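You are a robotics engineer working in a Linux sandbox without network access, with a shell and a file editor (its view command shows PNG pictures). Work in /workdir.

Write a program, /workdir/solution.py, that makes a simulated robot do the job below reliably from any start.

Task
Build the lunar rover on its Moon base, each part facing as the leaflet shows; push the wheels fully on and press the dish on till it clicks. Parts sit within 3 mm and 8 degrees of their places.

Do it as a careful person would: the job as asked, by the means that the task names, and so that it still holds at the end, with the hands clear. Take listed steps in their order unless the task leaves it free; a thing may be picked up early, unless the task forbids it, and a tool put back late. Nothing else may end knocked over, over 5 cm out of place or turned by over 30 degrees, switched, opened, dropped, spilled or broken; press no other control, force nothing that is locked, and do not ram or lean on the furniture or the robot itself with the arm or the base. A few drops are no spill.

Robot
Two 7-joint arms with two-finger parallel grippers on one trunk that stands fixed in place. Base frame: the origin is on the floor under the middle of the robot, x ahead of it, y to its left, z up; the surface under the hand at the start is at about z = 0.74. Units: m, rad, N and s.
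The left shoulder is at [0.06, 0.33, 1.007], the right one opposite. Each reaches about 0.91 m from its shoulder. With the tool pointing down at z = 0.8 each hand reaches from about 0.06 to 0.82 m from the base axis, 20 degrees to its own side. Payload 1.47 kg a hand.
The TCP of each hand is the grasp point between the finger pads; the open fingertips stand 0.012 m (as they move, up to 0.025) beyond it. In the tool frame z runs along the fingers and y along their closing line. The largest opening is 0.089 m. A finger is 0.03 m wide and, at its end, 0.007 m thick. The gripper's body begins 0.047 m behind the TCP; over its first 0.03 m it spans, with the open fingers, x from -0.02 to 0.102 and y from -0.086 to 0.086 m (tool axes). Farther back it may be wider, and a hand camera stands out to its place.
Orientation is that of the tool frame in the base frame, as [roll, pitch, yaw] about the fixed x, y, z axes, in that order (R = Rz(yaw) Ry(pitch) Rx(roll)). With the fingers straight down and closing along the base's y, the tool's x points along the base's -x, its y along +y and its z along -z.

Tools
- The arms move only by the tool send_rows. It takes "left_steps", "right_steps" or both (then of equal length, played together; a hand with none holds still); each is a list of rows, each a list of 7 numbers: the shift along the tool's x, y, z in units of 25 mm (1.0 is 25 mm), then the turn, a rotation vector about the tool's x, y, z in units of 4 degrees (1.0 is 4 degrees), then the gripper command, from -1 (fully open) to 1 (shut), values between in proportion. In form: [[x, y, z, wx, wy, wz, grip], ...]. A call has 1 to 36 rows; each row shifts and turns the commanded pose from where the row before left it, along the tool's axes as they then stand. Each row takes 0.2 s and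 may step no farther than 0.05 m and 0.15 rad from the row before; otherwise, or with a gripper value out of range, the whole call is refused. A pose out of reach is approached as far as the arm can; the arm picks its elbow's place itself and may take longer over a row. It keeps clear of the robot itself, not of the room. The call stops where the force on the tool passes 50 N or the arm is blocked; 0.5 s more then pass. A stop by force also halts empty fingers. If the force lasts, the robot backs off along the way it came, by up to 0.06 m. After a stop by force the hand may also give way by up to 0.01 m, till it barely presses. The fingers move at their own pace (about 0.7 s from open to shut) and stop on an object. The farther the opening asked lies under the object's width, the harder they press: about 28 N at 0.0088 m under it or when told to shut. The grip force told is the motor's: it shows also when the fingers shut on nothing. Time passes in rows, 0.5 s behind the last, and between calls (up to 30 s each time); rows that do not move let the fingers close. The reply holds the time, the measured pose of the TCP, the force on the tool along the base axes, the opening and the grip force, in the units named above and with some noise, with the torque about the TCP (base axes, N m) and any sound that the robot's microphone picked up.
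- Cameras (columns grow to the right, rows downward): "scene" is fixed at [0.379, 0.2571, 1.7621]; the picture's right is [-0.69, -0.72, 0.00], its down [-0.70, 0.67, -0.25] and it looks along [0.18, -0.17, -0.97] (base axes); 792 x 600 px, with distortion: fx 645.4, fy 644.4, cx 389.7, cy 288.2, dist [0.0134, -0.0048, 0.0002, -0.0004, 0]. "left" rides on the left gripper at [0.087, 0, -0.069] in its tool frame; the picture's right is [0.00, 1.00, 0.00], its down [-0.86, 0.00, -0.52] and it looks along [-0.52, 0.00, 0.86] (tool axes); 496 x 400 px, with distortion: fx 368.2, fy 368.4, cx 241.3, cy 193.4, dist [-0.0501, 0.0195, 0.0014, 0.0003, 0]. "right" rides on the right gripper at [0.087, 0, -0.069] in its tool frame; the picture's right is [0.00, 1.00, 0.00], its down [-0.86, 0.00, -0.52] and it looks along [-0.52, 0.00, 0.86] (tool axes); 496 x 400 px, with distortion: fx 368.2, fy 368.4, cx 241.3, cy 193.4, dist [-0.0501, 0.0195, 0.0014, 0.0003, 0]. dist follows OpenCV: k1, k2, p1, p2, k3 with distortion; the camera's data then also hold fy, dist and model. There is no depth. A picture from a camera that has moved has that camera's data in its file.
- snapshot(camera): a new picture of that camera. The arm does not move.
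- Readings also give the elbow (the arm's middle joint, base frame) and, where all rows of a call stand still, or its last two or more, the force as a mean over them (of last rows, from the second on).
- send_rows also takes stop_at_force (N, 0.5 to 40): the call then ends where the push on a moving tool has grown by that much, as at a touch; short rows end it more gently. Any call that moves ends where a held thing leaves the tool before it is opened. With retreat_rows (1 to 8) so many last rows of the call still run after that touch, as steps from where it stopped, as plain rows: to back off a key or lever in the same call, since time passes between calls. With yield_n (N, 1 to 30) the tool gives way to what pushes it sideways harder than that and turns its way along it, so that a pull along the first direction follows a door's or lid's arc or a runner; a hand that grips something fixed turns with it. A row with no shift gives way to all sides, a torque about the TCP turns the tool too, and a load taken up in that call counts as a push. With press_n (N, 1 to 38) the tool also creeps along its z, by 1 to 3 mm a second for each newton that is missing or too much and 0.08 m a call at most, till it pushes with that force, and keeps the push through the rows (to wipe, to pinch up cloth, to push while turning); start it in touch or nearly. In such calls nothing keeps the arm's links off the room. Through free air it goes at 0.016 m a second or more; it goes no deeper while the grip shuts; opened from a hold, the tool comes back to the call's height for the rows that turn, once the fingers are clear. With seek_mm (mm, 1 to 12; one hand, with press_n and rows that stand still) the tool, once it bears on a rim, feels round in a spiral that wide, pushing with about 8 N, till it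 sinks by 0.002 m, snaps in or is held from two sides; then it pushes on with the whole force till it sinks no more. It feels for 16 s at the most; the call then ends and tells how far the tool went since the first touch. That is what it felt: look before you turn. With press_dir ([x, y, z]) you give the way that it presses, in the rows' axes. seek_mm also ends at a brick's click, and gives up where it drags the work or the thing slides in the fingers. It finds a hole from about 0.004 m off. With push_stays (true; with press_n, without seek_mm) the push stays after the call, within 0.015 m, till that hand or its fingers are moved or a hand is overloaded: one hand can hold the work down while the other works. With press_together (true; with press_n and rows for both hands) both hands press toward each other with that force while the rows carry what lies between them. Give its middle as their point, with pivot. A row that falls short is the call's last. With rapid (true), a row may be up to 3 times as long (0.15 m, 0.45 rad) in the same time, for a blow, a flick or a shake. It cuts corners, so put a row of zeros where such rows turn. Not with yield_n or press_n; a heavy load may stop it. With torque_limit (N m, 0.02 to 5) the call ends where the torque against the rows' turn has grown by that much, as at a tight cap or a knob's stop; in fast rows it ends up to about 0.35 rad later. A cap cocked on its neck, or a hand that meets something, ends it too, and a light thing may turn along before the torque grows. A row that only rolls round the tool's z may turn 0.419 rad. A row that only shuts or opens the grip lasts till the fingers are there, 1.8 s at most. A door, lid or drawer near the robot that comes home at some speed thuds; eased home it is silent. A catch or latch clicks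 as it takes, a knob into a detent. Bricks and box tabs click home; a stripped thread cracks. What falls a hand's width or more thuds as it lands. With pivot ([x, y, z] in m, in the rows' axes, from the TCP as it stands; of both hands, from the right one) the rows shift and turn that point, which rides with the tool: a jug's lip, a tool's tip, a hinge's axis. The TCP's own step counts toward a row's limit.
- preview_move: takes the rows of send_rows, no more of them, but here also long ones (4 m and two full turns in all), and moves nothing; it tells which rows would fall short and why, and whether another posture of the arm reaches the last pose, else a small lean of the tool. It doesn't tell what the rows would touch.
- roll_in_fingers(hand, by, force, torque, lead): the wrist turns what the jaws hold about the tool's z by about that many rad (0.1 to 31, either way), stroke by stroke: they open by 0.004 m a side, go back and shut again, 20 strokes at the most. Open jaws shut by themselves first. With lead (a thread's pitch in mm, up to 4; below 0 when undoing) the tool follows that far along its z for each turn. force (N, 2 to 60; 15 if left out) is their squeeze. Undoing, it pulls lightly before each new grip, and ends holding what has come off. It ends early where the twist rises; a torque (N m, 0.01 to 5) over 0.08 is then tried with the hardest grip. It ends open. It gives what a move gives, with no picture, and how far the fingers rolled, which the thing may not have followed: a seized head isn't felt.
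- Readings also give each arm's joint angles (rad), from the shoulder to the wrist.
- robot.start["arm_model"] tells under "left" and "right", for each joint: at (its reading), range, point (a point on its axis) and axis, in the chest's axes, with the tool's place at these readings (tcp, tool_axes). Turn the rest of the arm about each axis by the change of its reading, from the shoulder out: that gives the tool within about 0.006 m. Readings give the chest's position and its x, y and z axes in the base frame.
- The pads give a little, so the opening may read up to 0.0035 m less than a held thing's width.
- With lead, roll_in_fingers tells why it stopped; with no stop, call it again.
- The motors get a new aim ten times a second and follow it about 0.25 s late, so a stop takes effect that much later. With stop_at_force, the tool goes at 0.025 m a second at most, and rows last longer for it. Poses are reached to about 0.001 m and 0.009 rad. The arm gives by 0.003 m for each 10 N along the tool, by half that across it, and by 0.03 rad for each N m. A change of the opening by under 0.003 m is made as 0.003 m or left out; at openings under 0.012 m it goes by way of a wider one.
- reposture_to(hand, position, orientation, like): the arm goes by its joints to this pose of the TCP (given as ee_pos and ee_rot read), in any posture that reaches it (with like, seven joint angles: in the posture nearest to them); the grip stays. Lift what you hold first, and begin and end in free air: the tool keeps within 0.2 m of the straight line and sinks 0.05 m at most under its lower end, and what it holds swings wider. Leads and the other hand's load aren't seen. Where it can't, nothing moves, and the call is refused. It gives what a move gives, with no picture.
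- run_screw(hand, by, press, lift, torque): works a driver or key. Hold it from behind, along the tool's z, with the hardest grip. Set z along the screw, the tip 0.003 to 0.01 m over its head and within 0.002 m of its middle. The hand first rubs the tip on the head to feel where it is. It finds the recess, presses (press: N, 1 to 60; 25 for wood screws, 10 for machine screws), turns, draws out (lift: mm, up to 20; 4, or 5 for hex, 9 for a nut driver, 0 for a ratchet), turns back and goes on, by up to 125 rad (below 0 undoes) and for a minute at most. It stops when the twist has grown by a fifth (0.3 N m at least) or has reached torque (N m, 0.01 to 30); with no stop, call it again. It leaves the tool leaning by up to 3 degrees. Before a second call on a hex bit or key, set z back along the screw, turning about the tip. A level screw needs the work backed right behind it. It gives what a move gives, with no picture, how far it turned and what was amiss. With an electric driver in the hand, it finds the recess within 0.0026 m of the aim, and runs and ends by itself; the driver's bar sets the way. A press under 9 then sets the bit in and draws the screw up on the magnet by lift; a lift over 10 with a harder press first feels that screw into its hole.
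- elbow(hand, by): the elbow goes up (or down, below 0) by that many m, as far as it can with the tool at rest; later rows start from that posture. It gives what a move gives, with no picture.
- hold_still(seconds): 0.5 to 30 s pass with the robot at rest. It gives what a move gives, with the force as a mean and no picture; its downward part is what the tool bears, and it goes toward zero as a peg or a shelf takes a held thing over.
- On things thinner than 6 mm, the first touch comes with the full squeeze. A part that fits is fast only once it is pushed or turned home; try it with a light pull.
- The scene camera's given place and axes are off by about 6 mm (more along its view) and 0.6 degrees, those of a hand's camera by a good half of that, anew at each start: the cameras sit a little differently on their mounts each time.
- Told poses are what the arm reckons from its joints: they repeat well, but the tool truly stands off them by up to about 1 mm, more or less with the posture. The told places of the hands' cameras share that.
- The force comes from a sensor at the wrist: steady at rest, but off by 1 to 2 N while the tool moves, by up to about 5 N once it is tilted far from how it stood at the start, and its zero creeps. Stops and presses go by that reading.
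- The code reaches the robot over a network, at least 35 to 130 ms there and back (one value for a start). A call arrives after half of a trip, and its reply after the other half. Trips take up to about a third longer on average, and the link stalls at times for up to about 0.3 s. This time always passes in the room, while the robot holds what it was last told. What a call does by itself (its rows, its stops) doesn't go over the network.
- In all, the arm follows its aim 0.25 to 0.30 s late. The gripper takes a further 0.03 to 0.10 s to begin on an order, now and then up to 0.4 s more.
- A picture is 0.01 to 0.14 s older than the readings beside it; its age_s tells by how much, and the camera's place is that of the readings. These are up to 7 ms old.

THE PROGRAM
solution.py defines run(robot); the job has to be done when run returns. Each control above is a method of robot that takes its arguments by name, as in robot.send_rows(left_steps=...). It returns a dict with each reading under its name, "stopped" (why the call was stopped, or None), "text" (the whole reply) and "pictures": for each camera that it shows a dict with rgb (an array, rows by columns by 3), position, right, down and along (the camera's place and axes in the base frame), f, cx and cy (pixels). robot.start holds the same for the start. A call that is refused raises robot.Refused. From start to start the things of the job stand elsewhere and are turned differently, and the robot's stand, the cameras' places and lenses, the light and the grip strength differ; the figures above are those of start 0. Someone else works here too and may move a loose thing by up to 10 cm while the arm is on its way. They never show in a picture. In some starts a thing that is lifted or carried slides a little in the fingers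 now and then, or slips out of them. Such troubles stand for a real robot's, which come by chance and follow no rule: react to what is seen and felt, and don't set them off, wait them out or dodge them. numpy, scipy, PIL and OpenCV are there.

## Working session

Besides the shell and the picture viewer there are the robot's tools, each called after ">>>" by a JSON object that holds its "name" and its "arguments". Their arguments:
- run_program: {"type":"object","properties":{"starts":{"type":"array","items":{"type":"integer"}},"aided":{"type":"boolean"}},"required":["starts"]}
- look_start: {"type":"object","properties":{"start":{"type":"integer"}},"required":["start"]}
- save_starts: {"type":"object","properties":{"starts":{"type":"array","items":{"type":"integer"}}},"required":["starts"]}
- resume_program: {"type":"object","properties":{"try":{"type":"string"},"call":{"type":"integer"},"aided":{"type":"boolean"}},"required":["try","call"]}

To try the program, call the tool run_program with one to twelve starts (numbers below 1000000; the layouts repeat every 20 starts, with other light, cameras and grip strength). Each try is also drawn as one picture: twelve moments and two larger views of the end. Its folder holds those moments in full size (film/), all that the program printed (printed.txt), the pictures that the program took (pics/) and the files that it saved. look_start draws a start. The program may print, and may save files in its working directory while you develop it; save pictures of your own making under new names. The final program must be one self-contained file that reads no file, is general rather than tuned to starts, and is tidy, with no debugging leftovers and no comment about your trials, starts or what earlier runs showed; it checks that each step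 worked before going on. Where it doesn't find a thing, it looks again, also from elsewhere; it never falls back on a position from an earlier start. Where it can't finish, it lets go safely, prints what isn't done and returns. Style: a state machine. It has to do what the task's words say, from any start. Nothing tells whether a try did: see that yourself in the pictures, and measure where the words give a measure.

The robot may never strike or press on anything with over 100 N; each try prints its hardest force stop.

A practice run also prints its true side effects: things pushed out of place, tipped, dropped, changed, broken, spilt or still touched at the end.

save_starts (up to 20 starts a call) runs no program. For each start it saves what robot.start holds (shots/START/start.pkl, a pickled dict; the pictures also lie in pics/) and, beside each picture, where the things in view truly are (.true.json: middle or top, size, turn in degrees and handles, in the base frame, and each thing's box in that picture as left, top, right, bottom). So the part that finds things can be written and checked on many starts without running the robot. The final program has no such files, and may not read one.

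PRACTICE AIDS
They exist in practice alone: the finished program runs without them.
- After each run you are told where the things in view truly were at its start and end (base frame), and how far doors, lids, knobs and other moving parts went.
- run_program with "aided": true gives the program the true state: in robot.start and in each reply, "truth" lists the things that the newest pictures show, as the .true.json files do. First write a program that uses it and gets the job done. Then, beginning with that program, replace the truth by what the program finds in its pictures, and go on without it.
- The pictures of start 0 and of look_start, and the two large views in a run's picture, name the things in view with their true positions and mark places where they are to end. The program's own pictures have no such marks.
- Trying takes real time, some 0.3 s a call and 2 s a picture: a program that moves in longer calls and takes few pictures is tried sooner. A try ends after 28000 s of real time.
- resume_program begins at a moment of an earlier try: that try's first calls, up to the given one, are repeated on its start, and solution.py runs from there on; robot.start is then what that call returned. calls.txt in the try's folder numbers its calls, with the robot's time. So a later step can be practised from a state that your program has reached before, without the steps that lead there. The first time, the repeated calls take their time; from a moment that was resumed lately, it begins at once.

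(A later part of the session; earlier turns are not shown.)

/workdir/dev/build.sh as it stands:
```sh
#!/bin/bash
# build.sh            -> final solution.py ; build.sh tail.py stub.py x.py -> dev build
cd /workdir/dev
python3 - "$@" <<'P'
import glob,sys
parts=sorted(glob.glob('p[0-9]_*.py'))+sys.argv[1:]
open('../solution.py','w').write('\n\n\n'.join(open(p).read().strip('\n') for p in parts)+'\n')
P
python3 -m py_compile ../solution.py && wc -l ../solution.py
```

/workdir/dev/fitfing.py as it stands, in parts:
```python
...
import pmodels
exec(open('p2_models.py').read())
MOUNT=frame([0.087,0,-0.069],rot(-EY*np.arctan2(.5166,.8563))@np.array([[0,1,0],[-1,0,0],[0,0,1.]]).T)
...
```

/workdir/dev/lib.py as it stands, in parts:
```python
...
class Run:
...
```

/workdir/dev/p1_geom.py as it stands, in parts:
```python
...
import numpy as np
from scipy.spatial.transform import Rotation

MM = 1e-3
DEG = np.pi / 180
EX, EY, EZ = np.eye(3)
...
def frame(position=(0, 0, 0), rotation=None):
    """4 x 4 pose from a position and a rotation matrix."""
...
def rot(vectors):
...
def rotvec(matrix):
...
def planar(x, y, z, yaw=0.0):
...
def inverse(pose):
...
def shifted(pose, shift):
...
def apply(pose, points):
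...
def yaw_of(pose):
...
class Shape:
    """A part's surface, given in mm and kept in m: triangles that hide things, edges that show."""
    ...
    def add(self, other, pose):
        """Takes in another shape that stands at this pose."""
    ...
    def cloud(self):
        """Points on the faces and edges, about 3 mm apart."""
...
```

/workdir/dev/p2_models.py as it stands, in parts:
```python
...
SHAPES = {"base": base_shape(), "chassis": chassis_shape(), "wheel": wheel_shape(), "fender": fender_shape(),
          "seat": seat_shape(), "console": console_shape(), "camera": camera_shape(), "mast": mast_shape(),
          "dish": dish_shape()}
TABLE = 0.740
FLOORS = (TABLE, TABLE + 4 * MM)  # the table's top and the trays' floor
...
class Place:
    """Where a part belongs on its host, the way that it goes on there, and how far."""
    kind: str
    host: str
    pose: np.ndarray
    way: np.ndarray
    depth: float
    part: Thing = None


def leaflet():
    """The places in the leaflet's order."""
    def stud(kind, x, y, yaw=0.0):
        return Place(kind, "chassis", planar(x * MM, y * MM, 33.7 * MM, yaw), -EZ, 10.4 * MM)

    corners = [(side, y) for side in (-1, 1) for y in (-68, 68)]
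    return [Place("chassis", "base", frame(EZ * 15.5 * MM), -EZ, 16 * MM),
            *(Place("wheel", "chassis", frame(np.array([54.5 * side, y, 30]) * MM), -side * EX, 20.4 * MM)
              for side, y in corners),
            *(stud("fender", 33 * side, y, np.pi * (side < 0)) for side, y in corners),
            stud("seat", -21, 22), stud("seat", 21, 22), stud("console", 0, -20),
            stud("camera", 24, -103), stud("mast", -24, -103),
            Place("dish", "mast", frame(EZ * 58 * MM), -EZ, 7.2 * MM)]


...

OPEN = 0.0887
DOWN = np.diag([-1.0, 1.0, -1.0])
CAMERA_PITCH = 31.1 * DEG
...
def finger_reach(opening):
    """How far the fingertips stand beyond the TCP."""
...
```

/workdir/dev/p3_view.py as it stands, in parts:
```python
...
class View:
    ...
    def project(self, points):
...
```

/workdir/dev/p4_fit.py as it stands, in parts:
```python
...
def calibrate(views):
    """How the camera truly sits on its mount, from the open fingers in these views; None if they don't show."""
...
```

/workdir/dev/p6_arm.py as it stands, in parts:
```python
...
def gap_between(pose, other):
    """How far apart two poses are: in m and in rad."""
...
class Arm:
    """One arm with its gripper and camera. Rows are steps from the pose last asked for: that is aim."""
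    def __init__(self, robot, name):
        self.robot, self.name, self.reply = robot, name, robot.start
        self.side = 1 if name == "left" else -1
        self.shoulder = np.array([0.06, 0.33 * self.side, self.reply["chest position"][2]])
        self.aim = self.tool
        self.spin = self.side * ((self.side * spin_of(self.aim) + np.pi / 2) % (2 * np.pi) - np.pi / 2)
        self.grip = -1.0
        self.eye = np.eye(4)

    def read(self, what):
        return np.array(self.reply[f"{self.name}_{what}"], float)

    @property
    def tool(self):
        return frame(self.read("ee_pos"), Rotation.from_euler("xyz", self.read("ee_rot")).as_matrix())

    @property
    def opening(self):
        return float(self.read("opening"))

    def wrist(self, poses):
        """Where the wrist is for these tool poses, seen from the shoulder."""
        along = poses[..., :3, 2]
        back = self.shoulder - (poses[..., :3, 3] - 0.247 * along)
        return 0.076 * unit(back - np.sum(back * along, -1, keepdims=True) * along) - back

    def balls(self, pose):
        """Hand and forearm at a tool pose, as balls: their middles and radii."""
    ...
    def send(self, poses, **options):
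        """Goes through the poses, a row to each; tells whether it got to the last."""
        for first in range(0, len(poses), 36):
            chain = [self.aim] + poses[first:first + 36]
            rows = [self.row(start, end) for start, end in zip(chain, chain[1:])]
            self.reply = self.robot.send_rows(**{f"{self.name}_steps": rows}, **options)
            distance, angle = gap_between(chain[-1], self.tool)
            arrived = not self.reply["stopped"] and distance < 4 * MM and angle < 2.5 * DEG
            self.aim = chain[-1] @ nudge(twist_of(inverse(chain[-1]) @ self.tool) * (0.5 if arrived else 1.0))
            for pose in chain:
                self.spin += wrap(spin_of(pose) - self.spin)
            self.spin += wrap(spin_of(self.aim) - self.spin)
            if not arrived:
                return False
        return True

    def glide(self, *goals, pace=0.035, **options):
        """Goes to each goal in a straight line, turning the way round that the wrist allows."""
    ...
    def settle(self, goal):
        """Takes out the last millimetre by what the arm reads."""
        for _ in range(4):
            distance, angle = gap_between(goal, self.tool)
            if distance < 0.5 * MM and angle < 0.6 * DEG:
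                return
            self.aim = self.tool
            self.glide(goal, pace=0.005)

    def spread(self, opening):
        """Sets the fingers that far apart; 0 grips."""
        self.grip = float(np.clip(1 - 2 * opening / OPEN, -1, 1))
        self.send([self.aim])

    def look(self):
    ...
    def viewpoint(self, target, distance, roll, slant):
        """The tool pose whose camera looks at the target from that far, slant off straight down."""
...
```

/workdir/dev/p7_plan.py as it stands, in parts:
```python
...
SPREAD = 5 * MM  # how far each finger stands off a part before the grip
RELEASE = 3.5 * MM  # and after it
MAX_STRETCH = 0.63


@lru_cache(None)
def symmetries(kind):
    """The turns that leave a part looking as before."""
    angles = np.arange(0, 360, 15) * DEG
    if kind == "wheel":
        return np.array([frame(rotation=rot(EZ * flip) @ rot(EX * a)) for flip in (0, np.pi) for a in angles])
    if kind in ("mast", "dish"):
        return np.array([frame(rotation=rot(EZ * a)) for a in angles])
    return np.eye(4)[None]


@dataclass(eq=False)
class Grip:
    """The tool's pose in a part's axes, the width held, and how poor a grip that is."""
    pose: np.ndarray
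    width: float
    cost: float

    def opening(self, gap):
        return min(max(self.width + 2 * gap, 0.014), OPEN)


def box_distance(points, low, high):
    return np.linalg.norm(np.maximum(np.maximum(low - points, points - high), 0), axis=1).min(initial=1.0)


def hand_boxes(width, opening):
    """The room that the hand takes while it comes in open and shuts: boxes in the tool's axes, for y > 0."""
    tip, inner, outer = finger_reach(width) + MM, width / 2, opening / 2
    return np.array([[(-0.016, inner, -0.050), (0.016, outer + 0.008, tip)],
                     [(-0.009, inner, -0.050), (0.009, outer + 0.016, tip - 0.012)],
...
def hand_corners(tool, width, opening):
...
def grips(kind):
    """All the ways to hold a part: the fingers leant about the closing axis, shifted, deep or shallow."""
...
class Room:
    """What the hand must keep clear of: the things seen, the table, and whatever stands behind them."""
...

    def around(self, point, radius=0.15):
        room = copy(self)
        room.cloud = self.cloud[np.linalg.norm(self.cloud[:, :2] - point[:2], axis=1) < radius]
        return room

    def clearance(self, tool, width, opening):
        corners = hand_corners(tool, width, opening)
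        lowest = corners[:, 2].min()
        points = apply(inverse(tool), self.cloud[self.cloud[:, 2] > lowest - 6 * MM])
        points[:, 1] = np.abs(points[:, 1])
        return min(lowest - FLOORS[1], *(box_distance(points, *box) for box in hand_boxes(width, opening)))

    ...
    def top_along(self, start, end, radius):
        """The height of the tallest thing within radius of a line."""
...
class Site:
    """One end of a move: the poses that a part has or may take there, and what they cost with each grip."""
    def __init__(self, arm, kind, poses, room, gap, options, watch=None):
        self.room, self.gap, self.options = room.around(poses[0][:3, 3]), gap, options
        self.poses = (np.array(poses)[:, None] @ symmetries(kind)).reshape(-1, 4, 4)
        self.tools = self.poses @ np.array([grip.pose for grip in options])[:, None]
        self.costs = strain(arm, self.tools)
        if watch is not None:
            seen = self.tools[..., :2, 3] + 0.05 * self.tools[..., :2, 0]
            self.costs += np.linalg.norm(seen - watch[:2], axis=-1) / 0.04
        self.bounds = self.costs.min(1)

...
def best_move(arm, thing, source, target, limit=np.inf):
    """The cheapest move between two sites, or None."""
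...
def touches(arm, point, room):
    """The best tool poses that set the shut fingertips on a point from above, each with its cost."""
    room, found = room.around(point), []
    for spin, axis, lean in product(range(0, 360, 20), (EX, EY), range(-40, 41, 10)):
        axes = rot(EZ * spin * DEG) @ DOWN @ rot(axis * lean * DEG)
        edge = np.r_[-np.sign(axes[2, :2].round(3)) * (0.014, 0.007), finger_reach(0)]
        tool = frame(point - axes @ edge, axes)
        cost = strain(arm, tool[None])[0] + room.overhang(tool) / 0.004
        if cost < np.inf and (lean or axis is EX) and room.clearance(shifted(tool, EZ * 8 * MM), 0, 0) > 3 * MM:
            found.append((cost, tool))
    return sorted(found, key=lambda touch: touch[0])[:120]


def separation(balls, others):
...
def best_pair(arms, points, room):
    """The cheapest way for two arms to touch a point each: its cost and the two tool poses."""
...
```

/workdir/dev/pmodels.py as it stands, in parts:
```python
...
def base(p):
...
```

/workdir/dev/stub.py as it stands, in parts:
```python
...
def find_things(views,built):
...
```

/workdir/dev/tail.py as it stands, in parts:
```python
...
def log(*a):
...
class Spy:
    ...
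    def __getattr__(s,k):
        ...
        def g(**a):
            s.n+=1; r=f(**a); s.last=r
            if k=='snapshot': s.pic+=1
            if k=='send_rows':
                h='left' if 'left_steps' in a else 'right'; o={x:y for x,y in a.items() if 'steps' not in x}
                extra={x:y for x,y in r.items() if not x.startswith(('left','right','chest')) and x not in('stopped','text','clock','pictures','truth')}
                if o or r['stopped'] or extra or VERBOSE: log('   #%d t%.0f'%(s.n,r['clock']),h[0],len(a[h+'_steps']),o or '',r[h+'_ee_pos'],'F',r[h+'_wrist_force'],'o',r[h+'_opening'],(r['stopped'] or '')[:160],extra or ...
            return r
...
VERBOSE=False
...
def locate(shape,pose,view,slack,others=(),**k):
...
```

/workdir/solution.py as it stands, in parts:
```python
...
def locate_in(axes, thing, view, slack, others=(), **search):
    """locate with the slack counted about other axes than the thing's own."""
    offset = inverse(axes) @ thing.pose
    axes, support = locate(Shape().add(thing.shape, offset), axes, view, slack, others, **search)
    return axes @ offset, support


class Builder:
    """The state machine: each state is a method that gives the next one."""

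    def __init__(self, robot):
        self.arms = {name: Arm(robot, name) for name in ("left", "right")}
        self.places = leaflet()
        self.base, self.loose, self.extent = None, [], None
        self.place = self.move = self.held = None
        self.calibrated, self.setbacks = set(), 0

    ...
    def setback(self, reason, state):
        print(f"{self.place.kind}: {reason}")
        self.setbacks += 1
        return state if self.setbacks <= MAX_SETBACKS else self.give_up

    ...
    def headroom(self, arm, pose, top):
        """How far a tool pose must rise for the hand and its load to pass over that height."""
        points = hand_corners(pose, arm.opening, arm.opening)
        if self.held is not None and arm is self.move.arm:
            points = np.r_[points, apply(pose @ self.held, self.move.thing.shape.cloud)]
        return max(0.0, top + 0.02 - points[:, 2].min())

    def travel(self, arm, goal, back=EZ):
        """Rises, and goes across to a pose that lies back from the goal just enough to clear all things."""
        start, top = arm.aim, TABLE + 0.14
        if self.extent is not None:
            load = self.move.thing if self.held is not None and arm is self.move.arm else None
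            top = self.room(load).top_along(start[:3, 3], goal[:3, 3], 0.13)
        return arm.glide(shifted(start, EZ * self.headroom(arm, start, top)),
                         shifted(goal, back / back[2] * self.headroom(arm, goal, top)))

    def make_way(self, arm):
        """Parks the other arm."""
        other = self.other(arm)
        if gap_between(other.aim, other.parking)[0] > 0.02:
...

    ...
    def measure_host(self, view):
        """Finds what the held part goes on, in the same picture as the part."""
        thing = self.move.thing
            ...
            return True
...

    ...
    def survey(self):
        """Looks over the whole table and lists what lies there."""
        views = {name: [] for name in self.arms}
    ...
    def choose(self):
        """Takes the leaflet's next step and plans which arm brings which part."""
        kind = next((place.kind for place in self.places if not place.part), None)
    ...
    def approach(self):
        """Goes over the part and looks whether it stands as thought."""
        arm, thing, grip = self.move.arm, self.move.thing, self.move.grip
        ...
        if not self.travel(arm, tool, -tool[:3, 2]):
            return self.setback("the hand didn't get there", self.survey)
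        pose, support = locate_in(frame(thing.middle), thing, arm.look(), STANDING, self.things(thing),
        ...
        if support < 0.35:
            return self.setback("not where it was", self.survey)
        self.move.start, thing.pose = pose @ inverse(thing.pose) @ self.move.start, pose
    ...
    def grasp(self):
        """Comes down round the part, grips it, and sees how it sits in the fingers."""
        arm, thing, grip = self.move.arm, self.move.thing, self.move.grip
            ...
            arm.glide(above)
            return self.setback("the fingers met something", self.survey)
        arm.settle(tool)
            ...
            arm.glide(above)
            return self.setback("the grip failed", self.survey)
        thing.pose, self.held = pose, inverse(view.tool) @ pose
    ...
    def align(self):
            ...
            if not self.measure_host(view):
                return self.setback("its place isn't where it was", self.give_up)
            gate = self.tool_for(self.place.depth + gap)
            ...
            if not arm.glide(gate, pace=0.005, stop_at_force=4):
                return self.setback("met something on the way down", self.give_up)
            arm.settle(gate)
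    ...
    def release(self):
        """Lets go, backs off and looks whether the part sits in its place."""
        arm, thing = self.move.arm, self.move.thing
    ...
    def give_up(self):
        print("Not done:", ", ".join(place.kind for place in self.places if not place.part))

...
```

```bash
cd /workdir/dev; python3 - <<'E'
from lib import *
r=Run('011')
for i in (35,50,60,70,75):
    print(i,[(o['name'][-7:],o['tilt'],o['centre'][2]) for o in r.log['views'][i]['truth'] if 'tray' not in o['name']])
from scipy.spatial import ConvexHull
for kind,shape in SHAPES.items():
    if kind=='base': continue
    vol=np.linalg.det(shape.tris); c=vol@shape.tris.sum(1)/4/vol.sum()
    P=ConvexHull(shape.tris.reshape(-1,3)).equations
    h=-(P[:,:3]@c+P[:,3]); feet=c+h[:,None]*P[:,:3]
    ok=(feet@P[:,:3].T+P[:,3]).max(1)<2e-5
    out=[]
    for n,hh in sorted(zip(P[ok,:3].tolist(),h[ok]),key=lambda x:x[0][2]):
        n=np.array(n)
        if all((symmetries(kind)[:,:3,:3]@n@m).max()<np.cos(12*DEG) for m,_ in out): out.append((n,hh))
    print(kind,'c',(c*1e3).round(1)); 
    for n,hh in out: print('   ',n.round(2),'h %.1f'%(hh*1e3))
E
```

```text
35 [('on base', 0, 0.756), ('chassis', 0, 0.782), ('r wheel', 90, 0.786), (' fender', 4, 0.804), ('r wheel', 90, 0.786), (' fender', 0, 0.758), ('r wheel', 90, 0.786), (' fender', 0, 0.758), ('r wheel', 90, 0.786), (' fender', 0, 0.758), ('er seat', 0, 0.767), ('er seat', 0, 0.767), ('console', 0, 0.764), (' camera', 0, 0.763), ('antenna', 0, 0.761)]
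50 [('on base', 0, 0.756), ('chassis', 0, 0.782), ('r wheel', 90, 0.786), (' fender', 5, 0.804), ('r wheel', 90, 0.786), (' fender', 5, 0.804), ('r wheel', 90, 0.786), (' fender', 4, 0.804), ('r wheel', 90, 0.786), (' fender', 5, 0.804), ('er seat', 0, 0.767), ('er seat', 0, 0.767), ('console', 0, 0.764), (' camera', 0, 0.763), ('antenna', 0, 0.761)]
60 [('on base', 0, 0.756), ('chassis', 0, 0.782), ('r wheel', 90, 0.786), (' fender', 5, 0.804), ('r wheel', 90, 0.786), (' fender', 5, 0.804), ('r wheel', 90, 0.786), (' fender', 5, 0.804), ('r wheel', 90, 0.786), (' fender', 5, 0.804), ('er seat', 0, 0.813), ('er seat', 0, 0.813), ('console', 0, 0.764), (' camera', 0, 0.763), ('antenna', 0, 0.761)]
70 [('on base', 0, 0.756), ('chassis', 0, 0.782), ('r wheel', 90, 0.786), (' fender', 5, 0.804), ('r wheel', 90, 0.786), (' fender', 5, 0.804), ('r wheel', 90, 0.786), (' fender', 5, 0.804), ('r wheel', 90, 0.786), (' fender', 5, 0.804), ('er seat', 0, 0.813), ('er seat', 0, 0.813), ('console', 0, 0.81), (' camera', 0, 0.809), ('antenna', 0, 0.761)]
75 [('on base', 0, 0.756), ('chassis', 5, 0.785), ('r wheel', 89, 0.795), (' fender', 8, 0.8), ('r wheel', 91, 0.796), (' fender', 8, 0.813), ('r wheel', 90, 0.782), (' fender', 7, 0.814), ('r wheel', 91, 0.784), (' fender', 7, 0.802), ('er seat', 5, 0.819), ('er seat', 5, 0.818), ('console', 5, 0.812), (' camera', 5, 0.803), ('na mast', 5, 0.817), ('antenna', 0, 0.761)]
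chassis c [ 0.  -3.4 27.9]
    [-0. -0. -1.] h 27.9
    [0. 1. 0.] h 103.3
    [ 0. -1.  0.] h 111.5
    [-0.  0.  1.] h 23.7
wheel c [-0. -0. -0.]
    [-0.  0. -1.] h 26.8
    [-1.  0.  0.] h 8.6
fender c [ 6.8  0.  16.7]
    [-0. -0. -1.] h 16.7
    [ 0.39 -0.   -0.92] h 15.6
    [-0.   -0.59 -0.81] h 19.9
    [ 0.    0.59 -0.81] h 19.9
    [-0.76 -0.65 -0.  ] h 17.8
    [-0.76  0.65 -0.  ] h 17.8
    [-1.  0.  0.] h 14.2
    [1. 0. 0.] h 26.2
    [ 0. -0.  1.] h 11.6
seat c [ 0.   3.8 14.6]
    [ 0.  0. -1.] h 14.6
    [-0.    0.95 -0.3 ] h 13.2
    [-0.   -0.96 -0.28] h 20.2
    [ 0.    1.   -0.02] h 13.0
    [ 0. -1. -0.] h 20.3
    [ 1. -0. -0.] h 16.8
    [-1.  0.  0.] h 16.8
    [-0.   -0.72  0.7 ] h 15.7
console c [ 0.   0.  21.2]
    [ 0.  0. -1.] h 21.2
    [ 1.   -0.   -0.08] h 13.6
    [-1.   -0.   -0.08] h 13.6
    [-0. -1.  0.] h 7.9
    [0. 1. 0.] h 7.9
    [-0. -0.  1.] h 19.8
camera c [-0.  -0.5 20.8]
    [-0. -0. -1.] h 20.8
    [ 0.   -0.9  -0.43] h 16.7
    [-0.33 -0.88 -0.33] h 17.4
    [ 0.33 -0.88 -0.33] h 17.4
    [ 0.    0.98 -0.21] h 13.6
    [-1.   -0.    0.05] h 8.5
    [1.   0.   0.05] h 8.5
    [-0. -0.  1.] h 16.6
mast c [ 0.  -0.  25.8]
    [ 0.  0. -1.] h 25.8
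    [-0.81 -0.59  0.03] h 9.0
    [ 0. -0.  1.] h 39.4
dish c [-0.   0.  14.2]
    [ 0. -0. -1.] h 14.2
    [-0.57  0.41 -0.71] h 16.4
    [ 0.48 -0.09  0.87] h 19.0
    [-0. -0.  1.] h 18.4
```

```bash
cd /workdir/dev; python3 - <<'E'
s=open('p1_geom.py').read()
s=s.replace("from scipy.spatial.transform import Rotation","from scipy.spatial import ConvexHull\nfrom scipy.spatial.transform import Rotation")
open('p1_geom.py','w').write(s)

s=open('p2_models.py').read()
s=s.replace('''@dataclass(eq=False)
class Thing:''','''@lru_cache(None)
def symmetries(kind):
    """The turns that leave a part looking as before."""
    angles = np.arange(0, 360, 15) * DEG
    if kind == "wheel":
        return np.array([frame(rotation=rot(EZ * flip) @ rot(EX * a)) for flip in (0, np.pi) for a in angles])
    if kind in ("mast", "dish"):
        return np.array([frame(rotation=rot(EZ * a)) for a in angles])
    return np.eye(4)[None]


@lru_cache(None)
def rests(kind):
    """The ways that a part can lie on a level top, upright first: poses that put its weight over the origin."""
    tris = SHAPES[kind].tris
    volumes = np.linalg.det(tris)
    weight = volumes @ tris.sum(1) / (4 * volumes.sum())
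    planes = ConvexHull(tris.reshape(-1, 3)).equations
    downs, heights = planes[:, :3], -planes[:, :3] @ weight - planes[:, 3]
    stable = ((weight + heights[:, None] * downs) @ downs.T + planes[:, 3]).max(1) < 0.02 * MM
    found = []
    for k in sorted(np.flatnonzero(stable), key=lambda k: downs[k, 2]):
        if all((symmetries(kind)[:, :3, :3] @ downs[k] @ pose[2, :3]).min() > -np.cos(12 * DEG) for pose in found):
            axes = Rotation.align_vectors([-EZ, EX], [downs[k], EX + 0.01 * EY], [1e6, 1])[0].as_matrix()
            found.append(frame(EZ * heights[k] - axes @ weight, axes))
    return found[:1] if kind in ("base", "chassis") else found


@dataclass(eq=False)
class Thing:''')
s=s.replace('''    depth: float
    part: Thing = None
''','''    depth: float
    part: Thing = None
    done: bool = False
''')
open('p2_models.py','w').write(s)

s=open('p7_plan.py').read()
a=s.index('@lru_cache(None)\ndef symmetries'); b=s.index('@dataclass(eq=False)\nclass Grip')
s=s[:a]+s[b:]
s=s.replace('''    def around(self, point, radius=0.15):
        room = copy(self)
        room.cloud = self.cloud[np.linalg.norm(self.cloud[:, :2] - point[:2], axis=1) < radius]
        return room''','''        self.floor = FLOORS[1]

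    def around(self, points, radius=0.15):
        """The part of the room round something that stands at these points."""
        room = copy(self)
        room.cloud = self.cloud[np.linalg.norm(self.cloud[:, :2] - points.mean(0)[:2], axis=1) < radius]
        room.floor = min(self.floor, points[:, 2].min())
        return room''').replace('''* TABLE

        self.floor''','''* TABLE
        self.floor''')
s=s.replace("min(lowest - FLOORS[1], ","min(lowest - self.floor, ")
s=s.replace("room.around(poses[0][:3, 3]), gap","room.around(Thing(kind, poses[0]).cloud), gap")
s=s.replace("room.around(point), []","room.around(point[None]), []")
open('p7_plan.py','w').write(s)

s=open('p6_arm.py').read()
s=s.replace('''        self.eye = np.eye(4)

''','''        self.eye = np.eye(4)
        self.clicks = 0

''')
s=s.replace('''    def wrist(self''','''    @property
    def force(self):
        return self.read("wrist_force")

    def wrist(self''')
s=s.replace('''            distance, angle = gap_between(chain[-1], self.tool)
''','''            self.clicks += "click" in str(self.reply.get("heard", ""))
            distance, angle = gap_between(chain[-1], self.tool)
''')
s=s.replace('''        for _ in range(4):
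            distance, angle = gap_between(goal, self.tool)
            if distance < 0.5 * MM and angle < 0.6 * DEG:
                return
            self.aim = self.tool
            self.glide(goal, pace=0.005)
''','''        for _ in range(2):
            distance, angle = gap_between(goal, self.tool)
            if distance > 0.6 * MM or angle > 0.7 * DEG:
                self.aim = self.tool
                self.send([goal])
''')
open('p6_arm.py','w').write(s)
E
cat > p8_build.py <<'E'
# ---------------------------------------------------------------- the job

STANDING = (4, 4, 0.5, 0.2, 0.2, 5)  # slack of a thing that stands on a known floor: mm and degrees
IN_HAND = (3, 0.3, 3, 0.7, 5, 0.7)  # and of one between the fingers, in the tool's axes
SURVEY = (("left", 0.55, 0.07), ("left", 0.55, 0.36), ("right", 0.55, 0.0), ("right", 0.55, -0.27))
GATE = 2.5 * MM  # how far before its stud, axle or socket a part is lined up
REAR_BOX, DISH_KNOB = np.array([0, 77, 51.6]) * MM, np.array([0, 0, 32.6]) * MM
MAX_SETBACKS = 10


def locate_in(axes, thing, view, slack, others=(), **search):
    """locate with the slack counted about other axes than the thing's own."""
    offset = inverse(axes) @ thing.pose
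    axes, support = locate(Shape().add(thing.shape, offset), axes, view, slack, others, **search)
    return axes @ offset, support


class Builder:
    """The state machine: each state is a method that gives the next one."""

    def __init__(self, robot):
        self.arms = {name: Arm(robot, name) for name in ("left", "right")}
        self.places = leaflet()
        self.base, self.loose, self.spots, self.extent = None, [], [], None
        self.place = None  # the leaflet's step in hand
        self.move = self.target = None  # the move in hand, and where it goes: that step's place or a bare spot
        self.held = None  # the pose of the held part in the tool's axes
        self.calibrated, self.setbacks, self.misses = set(), 0, 0
        self.clicked = False

    def run(self):
        state = self.survey
        while state:
            state = state()

    def setback(self, reason, state):
        print(f"{self.place.kind}: {reason}")
        self.setbacks += 1
        if self.setbacks <= MAX_SETBACKS:
            return state
        return self.finish if self.held is None else self.put_aside

    # ------------------------------------------------------------ what is known

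    @property
    def built(self):
        return [place.part for place in self.places if place.part]

    def things(self, but=None):
        return [thing for thing in [self.base] + self.built + self.loose if thing and thing is not but]

    def room(self, but=None):
        return Room(self.things(but), self.extent)

    def host(self, place):
        """The pose of what a place is on."""
        return next((thing.pose for thing in [self.base] + self.built if thing.kind == place.host), np.eye(4))

    def goal(self, place):
        return self.host(place) @ place.pose

    def way(self, place):
        return self.host(place)[:3, :3] @ place.way

    def error(self, place, pose):
        """How far a part at this pose is short of its place, off to the side of it, and turned from it."""
        middle, goal, way = SHAPES[place.kind].middle, self.goal(place), self.way(place)
        shift = apply(goal, middle) - apply(pose, middle)
        turn = rotvec(inverse(goal) @ pose @ min(symmetries(place.kind), key=lambda s: gap_between(goal, pose @ s)[1]))
        if len(symmetries(place.kind)) > 1:
            turn = np.cross(turn, place.way)
        return shift @ way, np.linalg.norm(np.cross(shift, way)), np.linalg.norm(turn)

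    def other(self, arm):
        return next(item for item in self.arms.values() if item is not arm)

    # ------------------------------------------------------------ getting about

    def load(self, arm):
        return self.move.thing if self.held is not None and arm is self.move.arm else None

    def headroom(self, arm, pose, top):
        """How far a tool pose must rise for the hand and its load to pass over that height."""
        points = hand_corners(pose, arm.opening, arm.opening)
        if self.load(arm):
            points = np.r_[points, apply(pose @ self.held, self.move.thing.shape.cloud)]
        return max(0.0, top + 0.02 - points[:, 2].min())

    def travel(self, arm, goal, back=EZ):
        """Rises, and goes across to a pose that lies back from the goal just enough to clear all things."""
        start, top = arm.aim, TABLE + 0.14
        if self.extent is not None:
            top = self.room(self.load(arm)).top_along(start[:3, 3], goal[:3, 3], 0.13)
        return arm.glide(shifted(start, EZ * self.headroom(arm, start, top)),
                         shifted(goal, back / back[2] * self.headroom(arm, goal, top)))

    def make_way(self, arm):
        """Parks the other arm."""
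        other = self.other(arm)
        if gap_between(other.aim, other.parking)[0] > 0.02:
            self.travel(other, other.parking)

    def tool_for(self, back):
        """The tool's pose for the held part to stand that far short of where it goes."""
        goal = shifted(self.goal(self.target), -self.way(self.target) * back)
        planned = self.move.end @ self.move.grip.pose
        return min(goal @ symmetries(self.target.kind) @ inverse(self.held),
                   key=lambda tool: gap_between(tool, planned)[1])

    # ------------------------------------------------------------ measuring

    def measure_rover(self, view, others=()):
        """Fits the chassis with the parts on its studs, and carries the base and all that is built along."""
        chassis = self.built[0]
        level = planar(*chassis.pose[:2, 3], TABLE + self.places[0].pose[2, 3], yaw_of(chassis.pose))
        body, others = Shape().add(chassis.shape, np.eye(4)), list(others)
        for place in self.places[1:]:
            if place.done and place.kind in ("fender", "seat", "console", "camera"):
                body.add(place.part.shape, place.pose @ SAG.get(place.kind, np.eye(4)))
            elif place.part:
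                others.append(place.part)
        pose, support = locate(body, level, view, (4, 4, 0.4, 0.2, 0.2, 3), others, turns=(-2, 0, 2))
        if support > 0.35:
            change = pose @ inverse(chassis.pose)
            for thing in [self.base] + self.built:
                thing.pose = change @ thing.pose
        return support > 0.35

    def measure_held(self, view):
        """Follows the held part if it has slid; tells whether it is seen between the fingers."""
        thing, pads = self.move.thing, view.tool @ frame(EZ * (finger_reach(view.opening) - 8 * MM))
        thing.pose = view.tool @ self.held
        if view.opening < EMPTY:
            return False
        pose, support = locate_in(pads, thing, view, IN_HAND, reach=45, turns=range(-36, 37, 4), axis=pads[:3, 1])
        moved = np.linalg.norm(view.project(apply(pose, thing.shape.cloud)) - view.project(thing.cloud), axis=1)
        if support > 0.35 and moved.mean() > 2:
            thing.pose, self.held = pose, inverse(view.tool) @ pose
        return support > 0.35

    def measure_host(self, view):
        """Finds what the held part goes on, in the same picture as the part."""
        thing = self.move.thing
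        if self.target.host == "base":
            view = self.other(self.move.arm).look()
            seen, support = locate(thing.shape, thing.pose, view, (4, 4, 0.1, 0.1, 0.1, 1), reach=8)
            pose, backing = locate(self.base.shape, self.base.pose, view, STANDING, [Thing(thing.kind, seen)])
            if min(support, backing) > 0.3:
                self.base.pose = thing.pose @ inverse(seen) @ pose
            return min(support, backing) > 0.3
        if self.target.host and not self.measure_rover(view, [thing]):
            return False
        if self.target.host == "mast":
            mast = self.built[-1]
            mast.pose = locate(mast.shape, mast.pose, view, (0.4, 0.4, 0.3, 1.5, 1.5, 1), [thing], reach=6)[0]
        return True

    def judge(self, place, pose, support):
        """Takes note of how a part was seen to sit in its place."""
        short, aside, turn = self.error(place, pose)
        place.done = support > 0.3 and np.hypot(short, aside) < 2.5 * MM and turn < 7.5 * DEG
        if support <= 0.3:
            place.part = None
        else:
            place.part.pose = self.goal(place) if place.done and place.host != "base" else pose

    # ------------------------------------------------------------ planning

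    def site(self, arm, place, options, but):
        watch = self.base.middle if place.host else None
        return Site(arm, place.kind, [self.goal(place)], self.room(but), RELEASE, options, watch)

    def plan(self, place, things):
        """The cheapest move of one of these things to a place, or None."""
        move, options = None, grips(place.kind)
        for arm in self.arms.values():
            target = self.site(arm, place, options, place.part)
            for thing in things:
                source = Site(arm, thing.kind, [thing.pose], self.room(thing), SPREAD, options)
                move = best_move(arm, thing, source, target, move.cost if move else np.inf) or move
        return move

    def asides(self, kind, rest):
        """Places on the bare table where a part could lie that way."""
        reach = np.linalg.norm(apply(rest, SHAPES[kind].cloud)[:, :2], axis=1).max()
        room, spots = self.room(self.move.thing if self.held is not None else None), []
        for spot in self.spots:
            if (all(np.linalg.norm(spot - other) > 0.07 for other in spots) and len(spots) < 4
                    and np.linalg.norm(room.cloud[:, :2] - spot[:2], axis=1).min() > reach + 0.02):
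                spots.append(spot)
        yaws = (0, 90) if kind == "wheel" else range(0, 360, 90)
        return [Place(kind, None, planar(*spot, yaw * DEG) @ rest, -EZ, 0.015) for spot in spots for yaw in yaws]

    def plan_relay(self, place, things):
        """A move to a bare spot from where a part can go on to its place, or else one that sets it more upright."""
        best, limit = (None, None), np.inf
        for rest in rests(place.kind):
            for aside in self.asides(place.kind, rest):
                move = self.plan(aside, things)
                if move and move.cost < limit:
                    onward = self.plan(place, [Thing(place.kind, aside.pose)])
                    righted = rest[2, 2] - move.thing.pose[2, 2]
                    cost = move.cost + (onward.cost if onward else 200 - 50 * righted if righted > 0.3 else np.inf)
                    if cost < limit:
                        best, limit = (move, aside), cost
            if limit < 100:
                break
        return best

    def replan(self, targets):
        """Picks the place that the part goes to most easily as it is now held; tells whether there is any."""
        grip, limit = Grip(inverse(self.held), self.move.grip.width, 0), MAX_COST
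        for target in targets:
            cost, end = self.site(self.move.arm, target, [grip], self.move.thing).best(0, limit)
            if end is not None:
                limit, self.target, self.move.grip, self.move.end = cost, target, grip, end
        return limit < MAX_COST

    # ------------------------------------------------------------ states

    def survey(self):
        """Looks over the whole table and lists what lies there."""
        views = {name: [] for name in self.arms}
        for name, x, y in SURVEY:
            arm = self.arms[name]
            if self.extent is not None:
                self.make_way(arm)
            arm.grip = -1.0
            self.travel(arm, arm.viewpoint((x, y, TABLE), 0.42, 25 * DEG, 20 * DEG))
            views[name].append(arm.look())
        for name, arm in self.arms.items():
            if name not in self.calibrated:
                eye = calibrate(views[name])
                if eye is not None:
                    arm.eye = eye
                    self.calibrated.add(name)
            for view in views[name]:
                view.eye = arm.eye
        found = find_things(views["left"] + views["right"], self.built)
        self.base = next((thing for thing in found if thing.kind == "base"), self.base)
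        self.loose = [thing for thing in found if thing.kind != "base"]
        self.spots = bare_spots(views["left"] + views["right"])
        if self.extent is None:
            self.extent = np.concatenate([thing.cloud for thing in found])
        return self.choose

    def choose(self):
        """Takes the leaflet's next step and plans which arm brings which part."""
        self.place = next((place for place in self.places if not place.done), None)
        if self.setbacks > MAX_SETBACKS:
            return self.finish
        if self.place is None:
            return self.inspect if self.clicked else self.press
        alike = [place for place in self.places if place.kind == self.place.kind and not place.done]
        things = [thing for thing in self.loose if thing.kind == self.place.kind]
        askew = [place for place in alike if place.part]
        if askew:
            alike, things = askew[:1], [askew[0].part]
        if not things:
            return self.setback("not found", self.survey)
        plans = [(self.plan(place, things), place) for place in alike]
        self.move, self.place = max(plans, key=lambda plan: plan[0].cost if plan[0] else -1)
        self.target, self.misses = self.place, 0
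        if not self.move:
            self.move, self.target = self.plan_relay(self.place, things)
        return self.approach if self.move else self.setback("no way to bring it", self.survey)

    def approach(self):
        """Goes over the part and looks whether it stands as thought."""
        arm, thing, grip = self.move.arm, self.move.thing, self.move.grip
        self.make_way(arm)
        tool = self.move.start @ grip.pose
        arm.grip = -1.0
        if not self.travel(arm, tool, -tool[:3, 2]):
            return self.setback("the hand didn't get there", self.survey)
        pose, support = locate_in(frame(thing.middle), thing, arm.look(), STANDING, self.things(thing),
                                  turns=(-8, -4, 0, 4, 8))
        if support < 0.35:
            self.place.part = None
            return self.setback("not where it was", self.survey)
        self.move.start, thing.pose = pose @ inverse(thing.pose) @ self.move.start, pose
        return self.grasp

    def grasp(self):
        """Comes down round the part, grips it, and sees how it sits in the fingers."""
        arm, thing, grip = self.move.arm, self.move.thing, self.move.grip
        tool = self.move.start @ grip.pose
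        above = shifted(tool, -tool[:3, 2] * (arm.aim[2, 3] - tool[2, 3]) / -tool[2, 2])
        arm.set_grip(grip.opening(SPREAD))
        arm.glide(above, above, above)
        if not arm.glide(tool, pace=0.005, stop_at_force=4):
            arm.glide(above)
            return self.setback("the fingers met something", self.survey)
        arm.settle(tool)
        arm.spread(0)
        view = arm.look()
        thing.pose = shifted(self.move.start, view.tool[:3, 1] * (view.tool[:3, 1] @ (view.tool - tool)[:3, 3]))
        pose, support = locate_in(frame(thing.middle), thing, view, (3, 3, 0.1, 0.1, 0.1, 3), reach=8)
        if support < 0.3 or not -3.5 * MM < view.opening - grip.width < 2 * MM:
            arm.spread(grip.opening(SPREAD))
            arm.glide(above)
            return self.setback("the grip failed", self.survey)
        thing.pose, self.held = pose, inverse(view.tool) @ pose
        if thing in self.loose:
            self.loose.remove(thing)
            return self.carry
        self.place.part = None
        short, aside, _ = self.error(self.place, pose)
        return self.insert if short < self.place.depth and aside < 3 * MM else self.carry

    def carry(self):
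        """Takes the part to above where it goes; for the chassis, which hides its socket, the other hand watches."""
        arm = self.move.arm
        if not self.travel(arm, self.tool_for(self.target.depth + GATE)):
            return self.setback("the way was cut short", self.put_aside)
        if self.target.host == "base":
            watcher = self.other(arm)
            self.travel(watcher, watcher.viewpoint(self.base.middle, 0.40, 30 * DEG, 45 * DEG))
        return self.align

    def align(self):
        """Looks and corrects until the part stands right before where it goes."""
        arm = self.move.arm
        for _ in range(5):
            view = arm.look()
            if not self.measure_held(view):
                return self.setback("not seen in the fingers", self.put_aside)
            if not self.measure_host(view):
                return self.setback("its place isn't where it was", self.put_aside)
            shift, turn = gap_between(inverse(self.held), self.move.grip.pose)
            if shift > 5 * MM or turn > 5 * DEG:
                return self.setback("slid in the fingers", self.carry if self.replan([self.target]) else self.put_aside)
            gate = self.tool_for(self.target.depth + GATE)
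            near = gap_between(gate, arm.tool)[0] < 2 * MM
            if not near:
                arm.glide(shifted(gate, EZ * max(0.0, arm.aim[2, 3] - gate[2, 3])))
            if not arm.glide(gate, pace=0.004, stop_at_force=3):
                return self.setback("met something on the way down", self.carry)
            if near or not self.target.host:
                break
        arm.settle(gate)
        return self.insert if self.target.host else self.set_down

    def insert(self):
        """Slides the part home, giving way to the side where it catches; a wheel is pushed up to its collar."""
        arm, way, home, zero = self.move.arm, self.way(self.target), self.tool_for(0), self.move.arm.force
        seated, beyond = (2.5, 3.5 * MM) if self.target.kind == "wheel" else (1.2, -0.6 * MM)
        arm.glide(self.tool_for(0.5 * MM), pace=0.001, stop_at_force=2.5)
        nearest, stalls = np.inf, 0
        while stalls < 7 and arm.opening > EMPTY:
            short, force = way @ (home - arm.tool)[:3, 3], arm.force - zero
            push = -way @ force
            if short < -beyond or (short < 1.8 * MM and push > seated):
                return self.release
            nearest, stalls = (short, 0) if short < nearest - 0.7 * MM else (nearest, stalls + 1)
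            ahead = 0 if push > 3.5 else 2 * MM if push < 1 and 4 * MM < short < self.target.depth - 4 * MM else 0.8 * MM
            aside = force + push * way
            arm.send([shifted(arm.aim, way * ahead + aside * 0.5 * MM / max(1.0, np.linalg.norm(aside)))])
        arm.glide(shifted(arm.aim, -way * (self.target.depth + GATE - way @ (home - arm.tool)[:3, 3])), pace=0.003)
        self.misses += 1
        return self.setback("didn't go on", self.align if self.misses < 4 else self.put_aside)

    def let_go(self):
        arm = self.move.arm
        self.move.thing.pose, self.held = arm.tool @ self.held, None
        arm.spread(min(arm.opening + 2 * RELEASE + MM, OPEN))
        arm.glide(arm.aim @ frame(-EZ * 0.05), pace=0.01)
        arm.spread(OPEN)
        return arm.look()

    def release(self):
        """Lets go, backs off and looks whether the part sits in its place."""
        thing, place = self.move.thing, self.place
        view = self.let_go()
        if place.host != "base":
            self.measure_rover(view, [thing])
        fit = locate(thing.shape, self.goal(place), view, (2, 2, 2, 3, 3, 3), self.things(), reach=20)
        place.part = thing
        self.judge(place, *fit)
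        if not place.done:
            return self.setback("doesn't sit right", self.choose if place.part else self.survey)
        self.setbacks = 0
        return self.choose

    def put_aside(self):
        """Finds a bare spot for a part that can't go on as it is held."""
        arm, kind = self.move.arm, self.move.thing.kind
        if arm.opening < EMPTY:
            self.held = None
            return self.survey
        self.make_way(arm)
        if any(self.replan(self.asides(kind, rest)) for rest in rests(kind)):
            self.travel(arm, self.tool_for(self.target.depth + GATE))
        return self.set_down

    def set_down(self):
        """Lowers the part until it touches, lets go and looks how it lies."""
        arm, thing = self.move.arm, self.move.thing
        drop = apply(arm.tool @ self.held, thing.shape.cloud)[:, 2].min() - TABLE
        arm.glide(shifted(arm.aim, -EZ * (drop + 5 * MM)), pace=0.002, stop_at_force=2)
        view = self.let_go()
        thing.pose, support = locate_in(frame(thing.middle), thing, view, (4, 4, 1, 2, 2, 5), self.things())
        self.loose.append(thing)
        return self.choose if support > 0.5 and self.misses == 0 else self.survey

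    def press(self):
        """One hand keeps the rover's rear down while the other presses the dish until it clicks."""
        self.place, arms = self.places[-1], list(self.arms.values())
        points = [apply(self.built[0].pose, REAR_BOX), apply(self.built[-1].pose, DISH_KNOB)]
        _, tools, (holder, presser) = min(((*best_pair(pair, points, self.room()), pair) for pair in (arms, arms[::-1])),
                                          key=lambda option: option[0])
        if tools is None:
            return self.setback("can't be reached with both hands", self.finish)
        tools = [inverse(self.built[0].pose) @ tool for tool in tools]
        self.make_way(holder)
        for arm, tool in zip((holder, presser), tools):
            arm.set_grip(0)
            self.travel(arm, self.built[0].pose @ tool)
            self.measure_rover(arm.look())
            arm.touch(self.built[0].pose @ tool)
        for force in (8, 14, 20, 26, 32, 38):
            clicks = presser.clicks
            presser.send([presser.aim] * 6, press_n=force, press_dir=(-presser.tool[2, :3]).tolist())
            if presser.clicks > clicks:
                self.clicked = True
                break
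        for arm in (presser, holder):
            arm.glide(shifted(arm.tool, EZ * 0.03), pace=0.004)
        return self.choose if self.clicked else self.setback("didn't click", self.choose)

    def inspect(self):
        return self.finish

    def finish(self):
        """Takes the hands clear and tells what is left undone."""
        for arm in self.arms.values():
            self.travel(arm, arm.parking)
        undone = [place.kind for place in self.places if not place.done] + ["the dish's click"] * (not self.clicked)
        print("Not done: " + ", ".join(undone) if undone else "The rover is built.")


def run(robot):
    Builder(robot).run()
E
python3 - <<'E'
s=open('p6_arm.py').read()
s=s.replace('''    def spread(self, opening):
        """Sets the fingers that far apart; 0 grips."""
        self.grip = float(np.clip(1 - 2 * opening / OPEN, -1, 1))
        self.send([self.aim])
''','''    def touch(self, goal):
        """Comes straight down on something that should be met at the goal, until it is felt."""
        self.glide(shifted(goal, EZ * (self.aim[2, 3] - goal[2, 3])))
        zero = self.force
        self.glide(shifted(goal, EZ * 2 * MM), pace=0.003, stop_at_force=2)
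        for _ in range(7):
            if self.force[2] - zero[2] > 0.9:
                break
            self.send([shifted(self.aim, -EZ * 0.7 * MM)])

    def set_grip(self, opening):
        """The fingers go that far apart with the next rows; 0 grips."""
        self.grip = float(np.clip(1 - 2 * opening / OPEN, -1, 1))

    def spread(self, opening):
        self.set_grip(opening)
        self.send([self.aim])
''')
open('p6_arm.py','w').write(s)
s=open('p7_plan.py').read()
s=s.replace("MAX_STRETCH = 0.63\n","MAX_STRETCH = 0.63\nMAX_COST = 40\n")
open('p7_plan.py','w').write(s)
s=open('p2_models.py').read()
s=s.replace("OPEN = 0.0887\n","OPEN, EMPTY = 0.0887, 0.002\n")
s=s.replace('''def leaflet():''','''SAG = {"fender": frame((0.3 * MM, 0, 0.55 * MM), rot(EY * 4.5 * DEG))}  # a fender's weight leans it on its stud


def leaflet():''')
open('p2_models.py','w').write(s)
s=open('stub.py').read()
s+='''
def bare_spots(views): return [np.array([x,y,TABLE]) for x,y in ((.62,-.1),(.62,.12),(.42,-.1),(.42,.14),(.7,0))]
'''
open('stub.py','w').write(s)
s=open('tail.py').read()
s=s.replace("if k=='send_rows':","if k=='hold_still' and r.get('heard'): log('   heard',r['heard'])\n            if k=='send_rows':")
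s=s.replace("x not in('stopped','text','clock','pictures','truth')}","x not in('text','clock','pictures','truth') and not x.startswith('stopped')}")
s=s.replace("(r['stopped'] or '')[:160]","(r['stopped'] or '').replace('the force on the tool changed by as much as was asked','force').split(';')[0][:120]")
s=s.replace("if o or r['stopped'] or extra or VERBOSE:","if r['stopped'] or extra or VERBOSE or 'press_n' in o or sys._getframe(3).f_code.co_name in('insert','touch'):")
s=s.replace("o or '',r[h+'_ee_pos']","{x:y for x,y in o.items() if x!='press_dir'} or '',r[h+'_ee_pos']")
s+='''
_sb=Builder.setback
def setback(b,reason,state):
    log('!! SETBACK',reason); return _sb(b,reason,state)
Builder.setback=setback
_judge=Builder.judge
def judge(b,place,pose,support):
    e=b.error(place,pose); _judge(b,place,pose,support); log('   judge',place.kind,'short %.1f aside %.1f turn %.1f sup %.2f'%(e[0]*1e3,e[1]*1e3,e[2]/DEG,support),place.done)
Builder.judge=judge
'''
open('tail.py','w').write(s)
E
cat > x3.py <<'E'
QUIET=('approach','grasp')
_rel=Builder.release
def release(b):
    if b.place.kind=='wheel':
        arm=b.move.arm; h=b.other(arm); way=b.way(b.place); C=b.built[0].pose
        pt=apply(C,np.array([0,5,33.7])*MM)
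        opts=[(c+(max(0,.06-separation(h.balls(t),arm.balls(arm.tool)))/.012)**2,t) for c,t in touches(h,pt,b.room())]
        c,t=min(opts,key=lambda o:o[0]); log('holder cost',c,separation(h.balls(t),arm.balls(arm.tool)))
        h.set_grip(0); b.travel(h,t); h.touch(t); h.send([h.aim]*10,press_n=35,press_dir=(-h.tool[2,:3]).tolist(),push_stays=True)
        home=b.tool_for(0)
        for k in range(40):
            arm.send([shifted(arm.aim,way*.8*MM)]); f=-way@arm.force; s=way@(home-arm.tool)[:3,3]*1e3
            log('   push %.1f %.1f'%(s,f),h.name,arm.reply[h.name+'_wrist_force'],arm.reply.get('heard',''))
            if f>30 or s<-7: break
        for k in range(30):
            arm.send([shifted(arm.aim,-way*1.2*MM)]); f=-way@arm.force; s=way@(home-arm.tool)[:3,3]*1e3
            log('   pull %.1f %.1f'%(s,f),arm.reply.get('heard',''))
            if f<-4 or s>2: break
        h.glide(shifted(h.tool,EZ*.05),pace=.004); b.make_way(arm)
        for k in range(10):
            arm.send([shifted(arm.aim,way*.8*MM)])
            if -way@arm.force>2.5: break
    return _rel(b)
Builder.release=release
def HOOK(b,state):
    b.places=[b.places[k] for k in (0,2,13,14)]; return state
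STOP=lambda b,n: b.setbacks>2
E
./build.sh stub.py tail.py x3.py; python3 -c "
from lib import *
print([(p.kind,p.pose[:3,3]) for p in leaflet()][12:])
for k in SHAPES: print(k,len(rests(k)),[round(apply(r,SHAPES[k].cloud)[:,2].min()*1e3,1) for r in rests(k)])
print(rests('seat')[0].round(3),rests('wheel')[0].round(3))"
```

```text
1563 ../solution.py
[('camera', array([ 0.024 , -0.103 ,  0.0337])), ('mast', array([-0.024 , -0.103 ,  0.0337])), ('dish', array([0.   , 0.   , 0.058]))]
base 1 [np.float64(0.0)]
chassis 1 [np.float64(0.0)]
wheel 2 [np.float64(0.0), np.float64(-0.0)]
fender 9 [np.float64(0.0), np.float64(-0.0), np.float64(-0.0), np.float64(-0.0), np.float64(-0.0), np.float64(-0.0), np.float64(-0.0), np.float64(-0.0), np.float64(0.0)]
seat 8 [np.float64(0.0), np.float64(-0.0), np.float64(-0.0), np.float64(-0.1), np.float64(-0.0), np.float64(-0.0), np.float64(-0.0), np.float64(-0.0)]
console 6 [np.float64(0.0), np.float64(-0.0), np.float64(-0.0), np.float64(-0.0), np.float64(-0.0), np.float64(0.0)]
camera 8 [np.float64(0.0), np.float64(-0.0), np.float64(-0.0), np.float64(-0.0), np.float64(-0.0), np.float64(-0.0), np.float64(-0.0), np.float64(0.0)]
mast 3 [np.float64(0.0), np.float64(-0.0), np.float64(0.0)]
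dish 4 [np.float64(0.0), np.float64(-0.0), np.float64(0.0), np.float64(0.0)]
[[ 1.     0.01   0.    -0.   ]
 [-0.01   1.    -0.    -0.004]
 [-0.     0.     1.     0.   ]
 [ 0.     0.     0.     1.   ]] [[ 1.     0.01   0.     0.   ]
 [-0.01   1.    -0.     0.   ]
 [-0.     0.     1.     0.027]
 [ 0.     0.     0.     1.   ]]
```

>>> {"name": "run_program", "arguments": {"starts": [12], "aided": true}}

```text
start 12: the program ran to its end; ended at 294 s after 170 calls; force stops 1, the hardest at 81 N; side effects: rv wheel2 is still touched; picture: runs/012_start12/film.png
truly, at the start (base frame, m): moon base middle [0.505, 0.021, 0.756], turned 57.0 degrees; rover chassis middle [0.537, 0.319, 0.77], turned -90.0 degrees; rover wheel middle [0.445, -0.19, 0.77], turned -114.0 degrees; orange fender middle [0.535, -0.193, 0.758], turned -90.0 degrees; rover wheel middle [0.445, -0.24, 0.77], turned -114.0 degrees; orange fender middle [0.535, -0.266, 0.758], turned -90.0 degrees; rover wheel middle [0.445, -0.29, 0.77], turned -114.0 degrees; orange fender middle [0.63, -0.193, 0.758], turned -90.0 degrees; rover wheel middle [0.445, -0.34, 0.77], turned -114.0 degrees; orange fender middle [0.63, -0.266, 0.758], turned -90.0 degrees; blue rover seat middle [0.525, 0.207, 0.767], turned -90.0 degrees; blue rover seat middle [0.59, 0.207, 0.767], turned -90.0 degrees; black console middle [0.465, 0.21, 0.764], turned -90.0 degrees; gold camera middle [0.654, 0.207, 0.763], turned -90.0 degrees; antenna mast middle [0.64, -0.343, 0.777], turned -90.0 degrees; gold dish antenna middle [0.573, -0.342, 0.761], turned -19.0 degrees
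truly, at the end (base frame, m): moon base middle [0.522, 0.061, 0.756], turned 60.0 degrees; rover chassis middle [0.529, 0.057, 0.782], turned 60.0 degrees; rover wheel middle [0.433, 0.044, 0.786], turned 150.0 degrees; rover wheel middle [0.411, -0.005, 0.791], turned -118.0 degrees; blue rover seat middle [0.526, 0.223, 0.767], turned -94.0 degrees; blue rover seat middle [0.59, 0.218, 0.767], turned -94.0 degrees; black console middle [0.466, 0.23, 0.764], turned -94.0 degrees; gold camera middle [0.655, 0.214, 0.763], turned -94.0 degrees; cream rover tray middle [0.54, -0.265, 0.755], turned -90.0 degrees; teal rover tray middle [0.547, 0.301, 0.745], turned -94.0 degrees
chassis: not where it was
wheel: doesn't sit right
wheel: its place isn't where it was
wheel: its place isn't where it was
real 380 s, calls 170, pics 33
```

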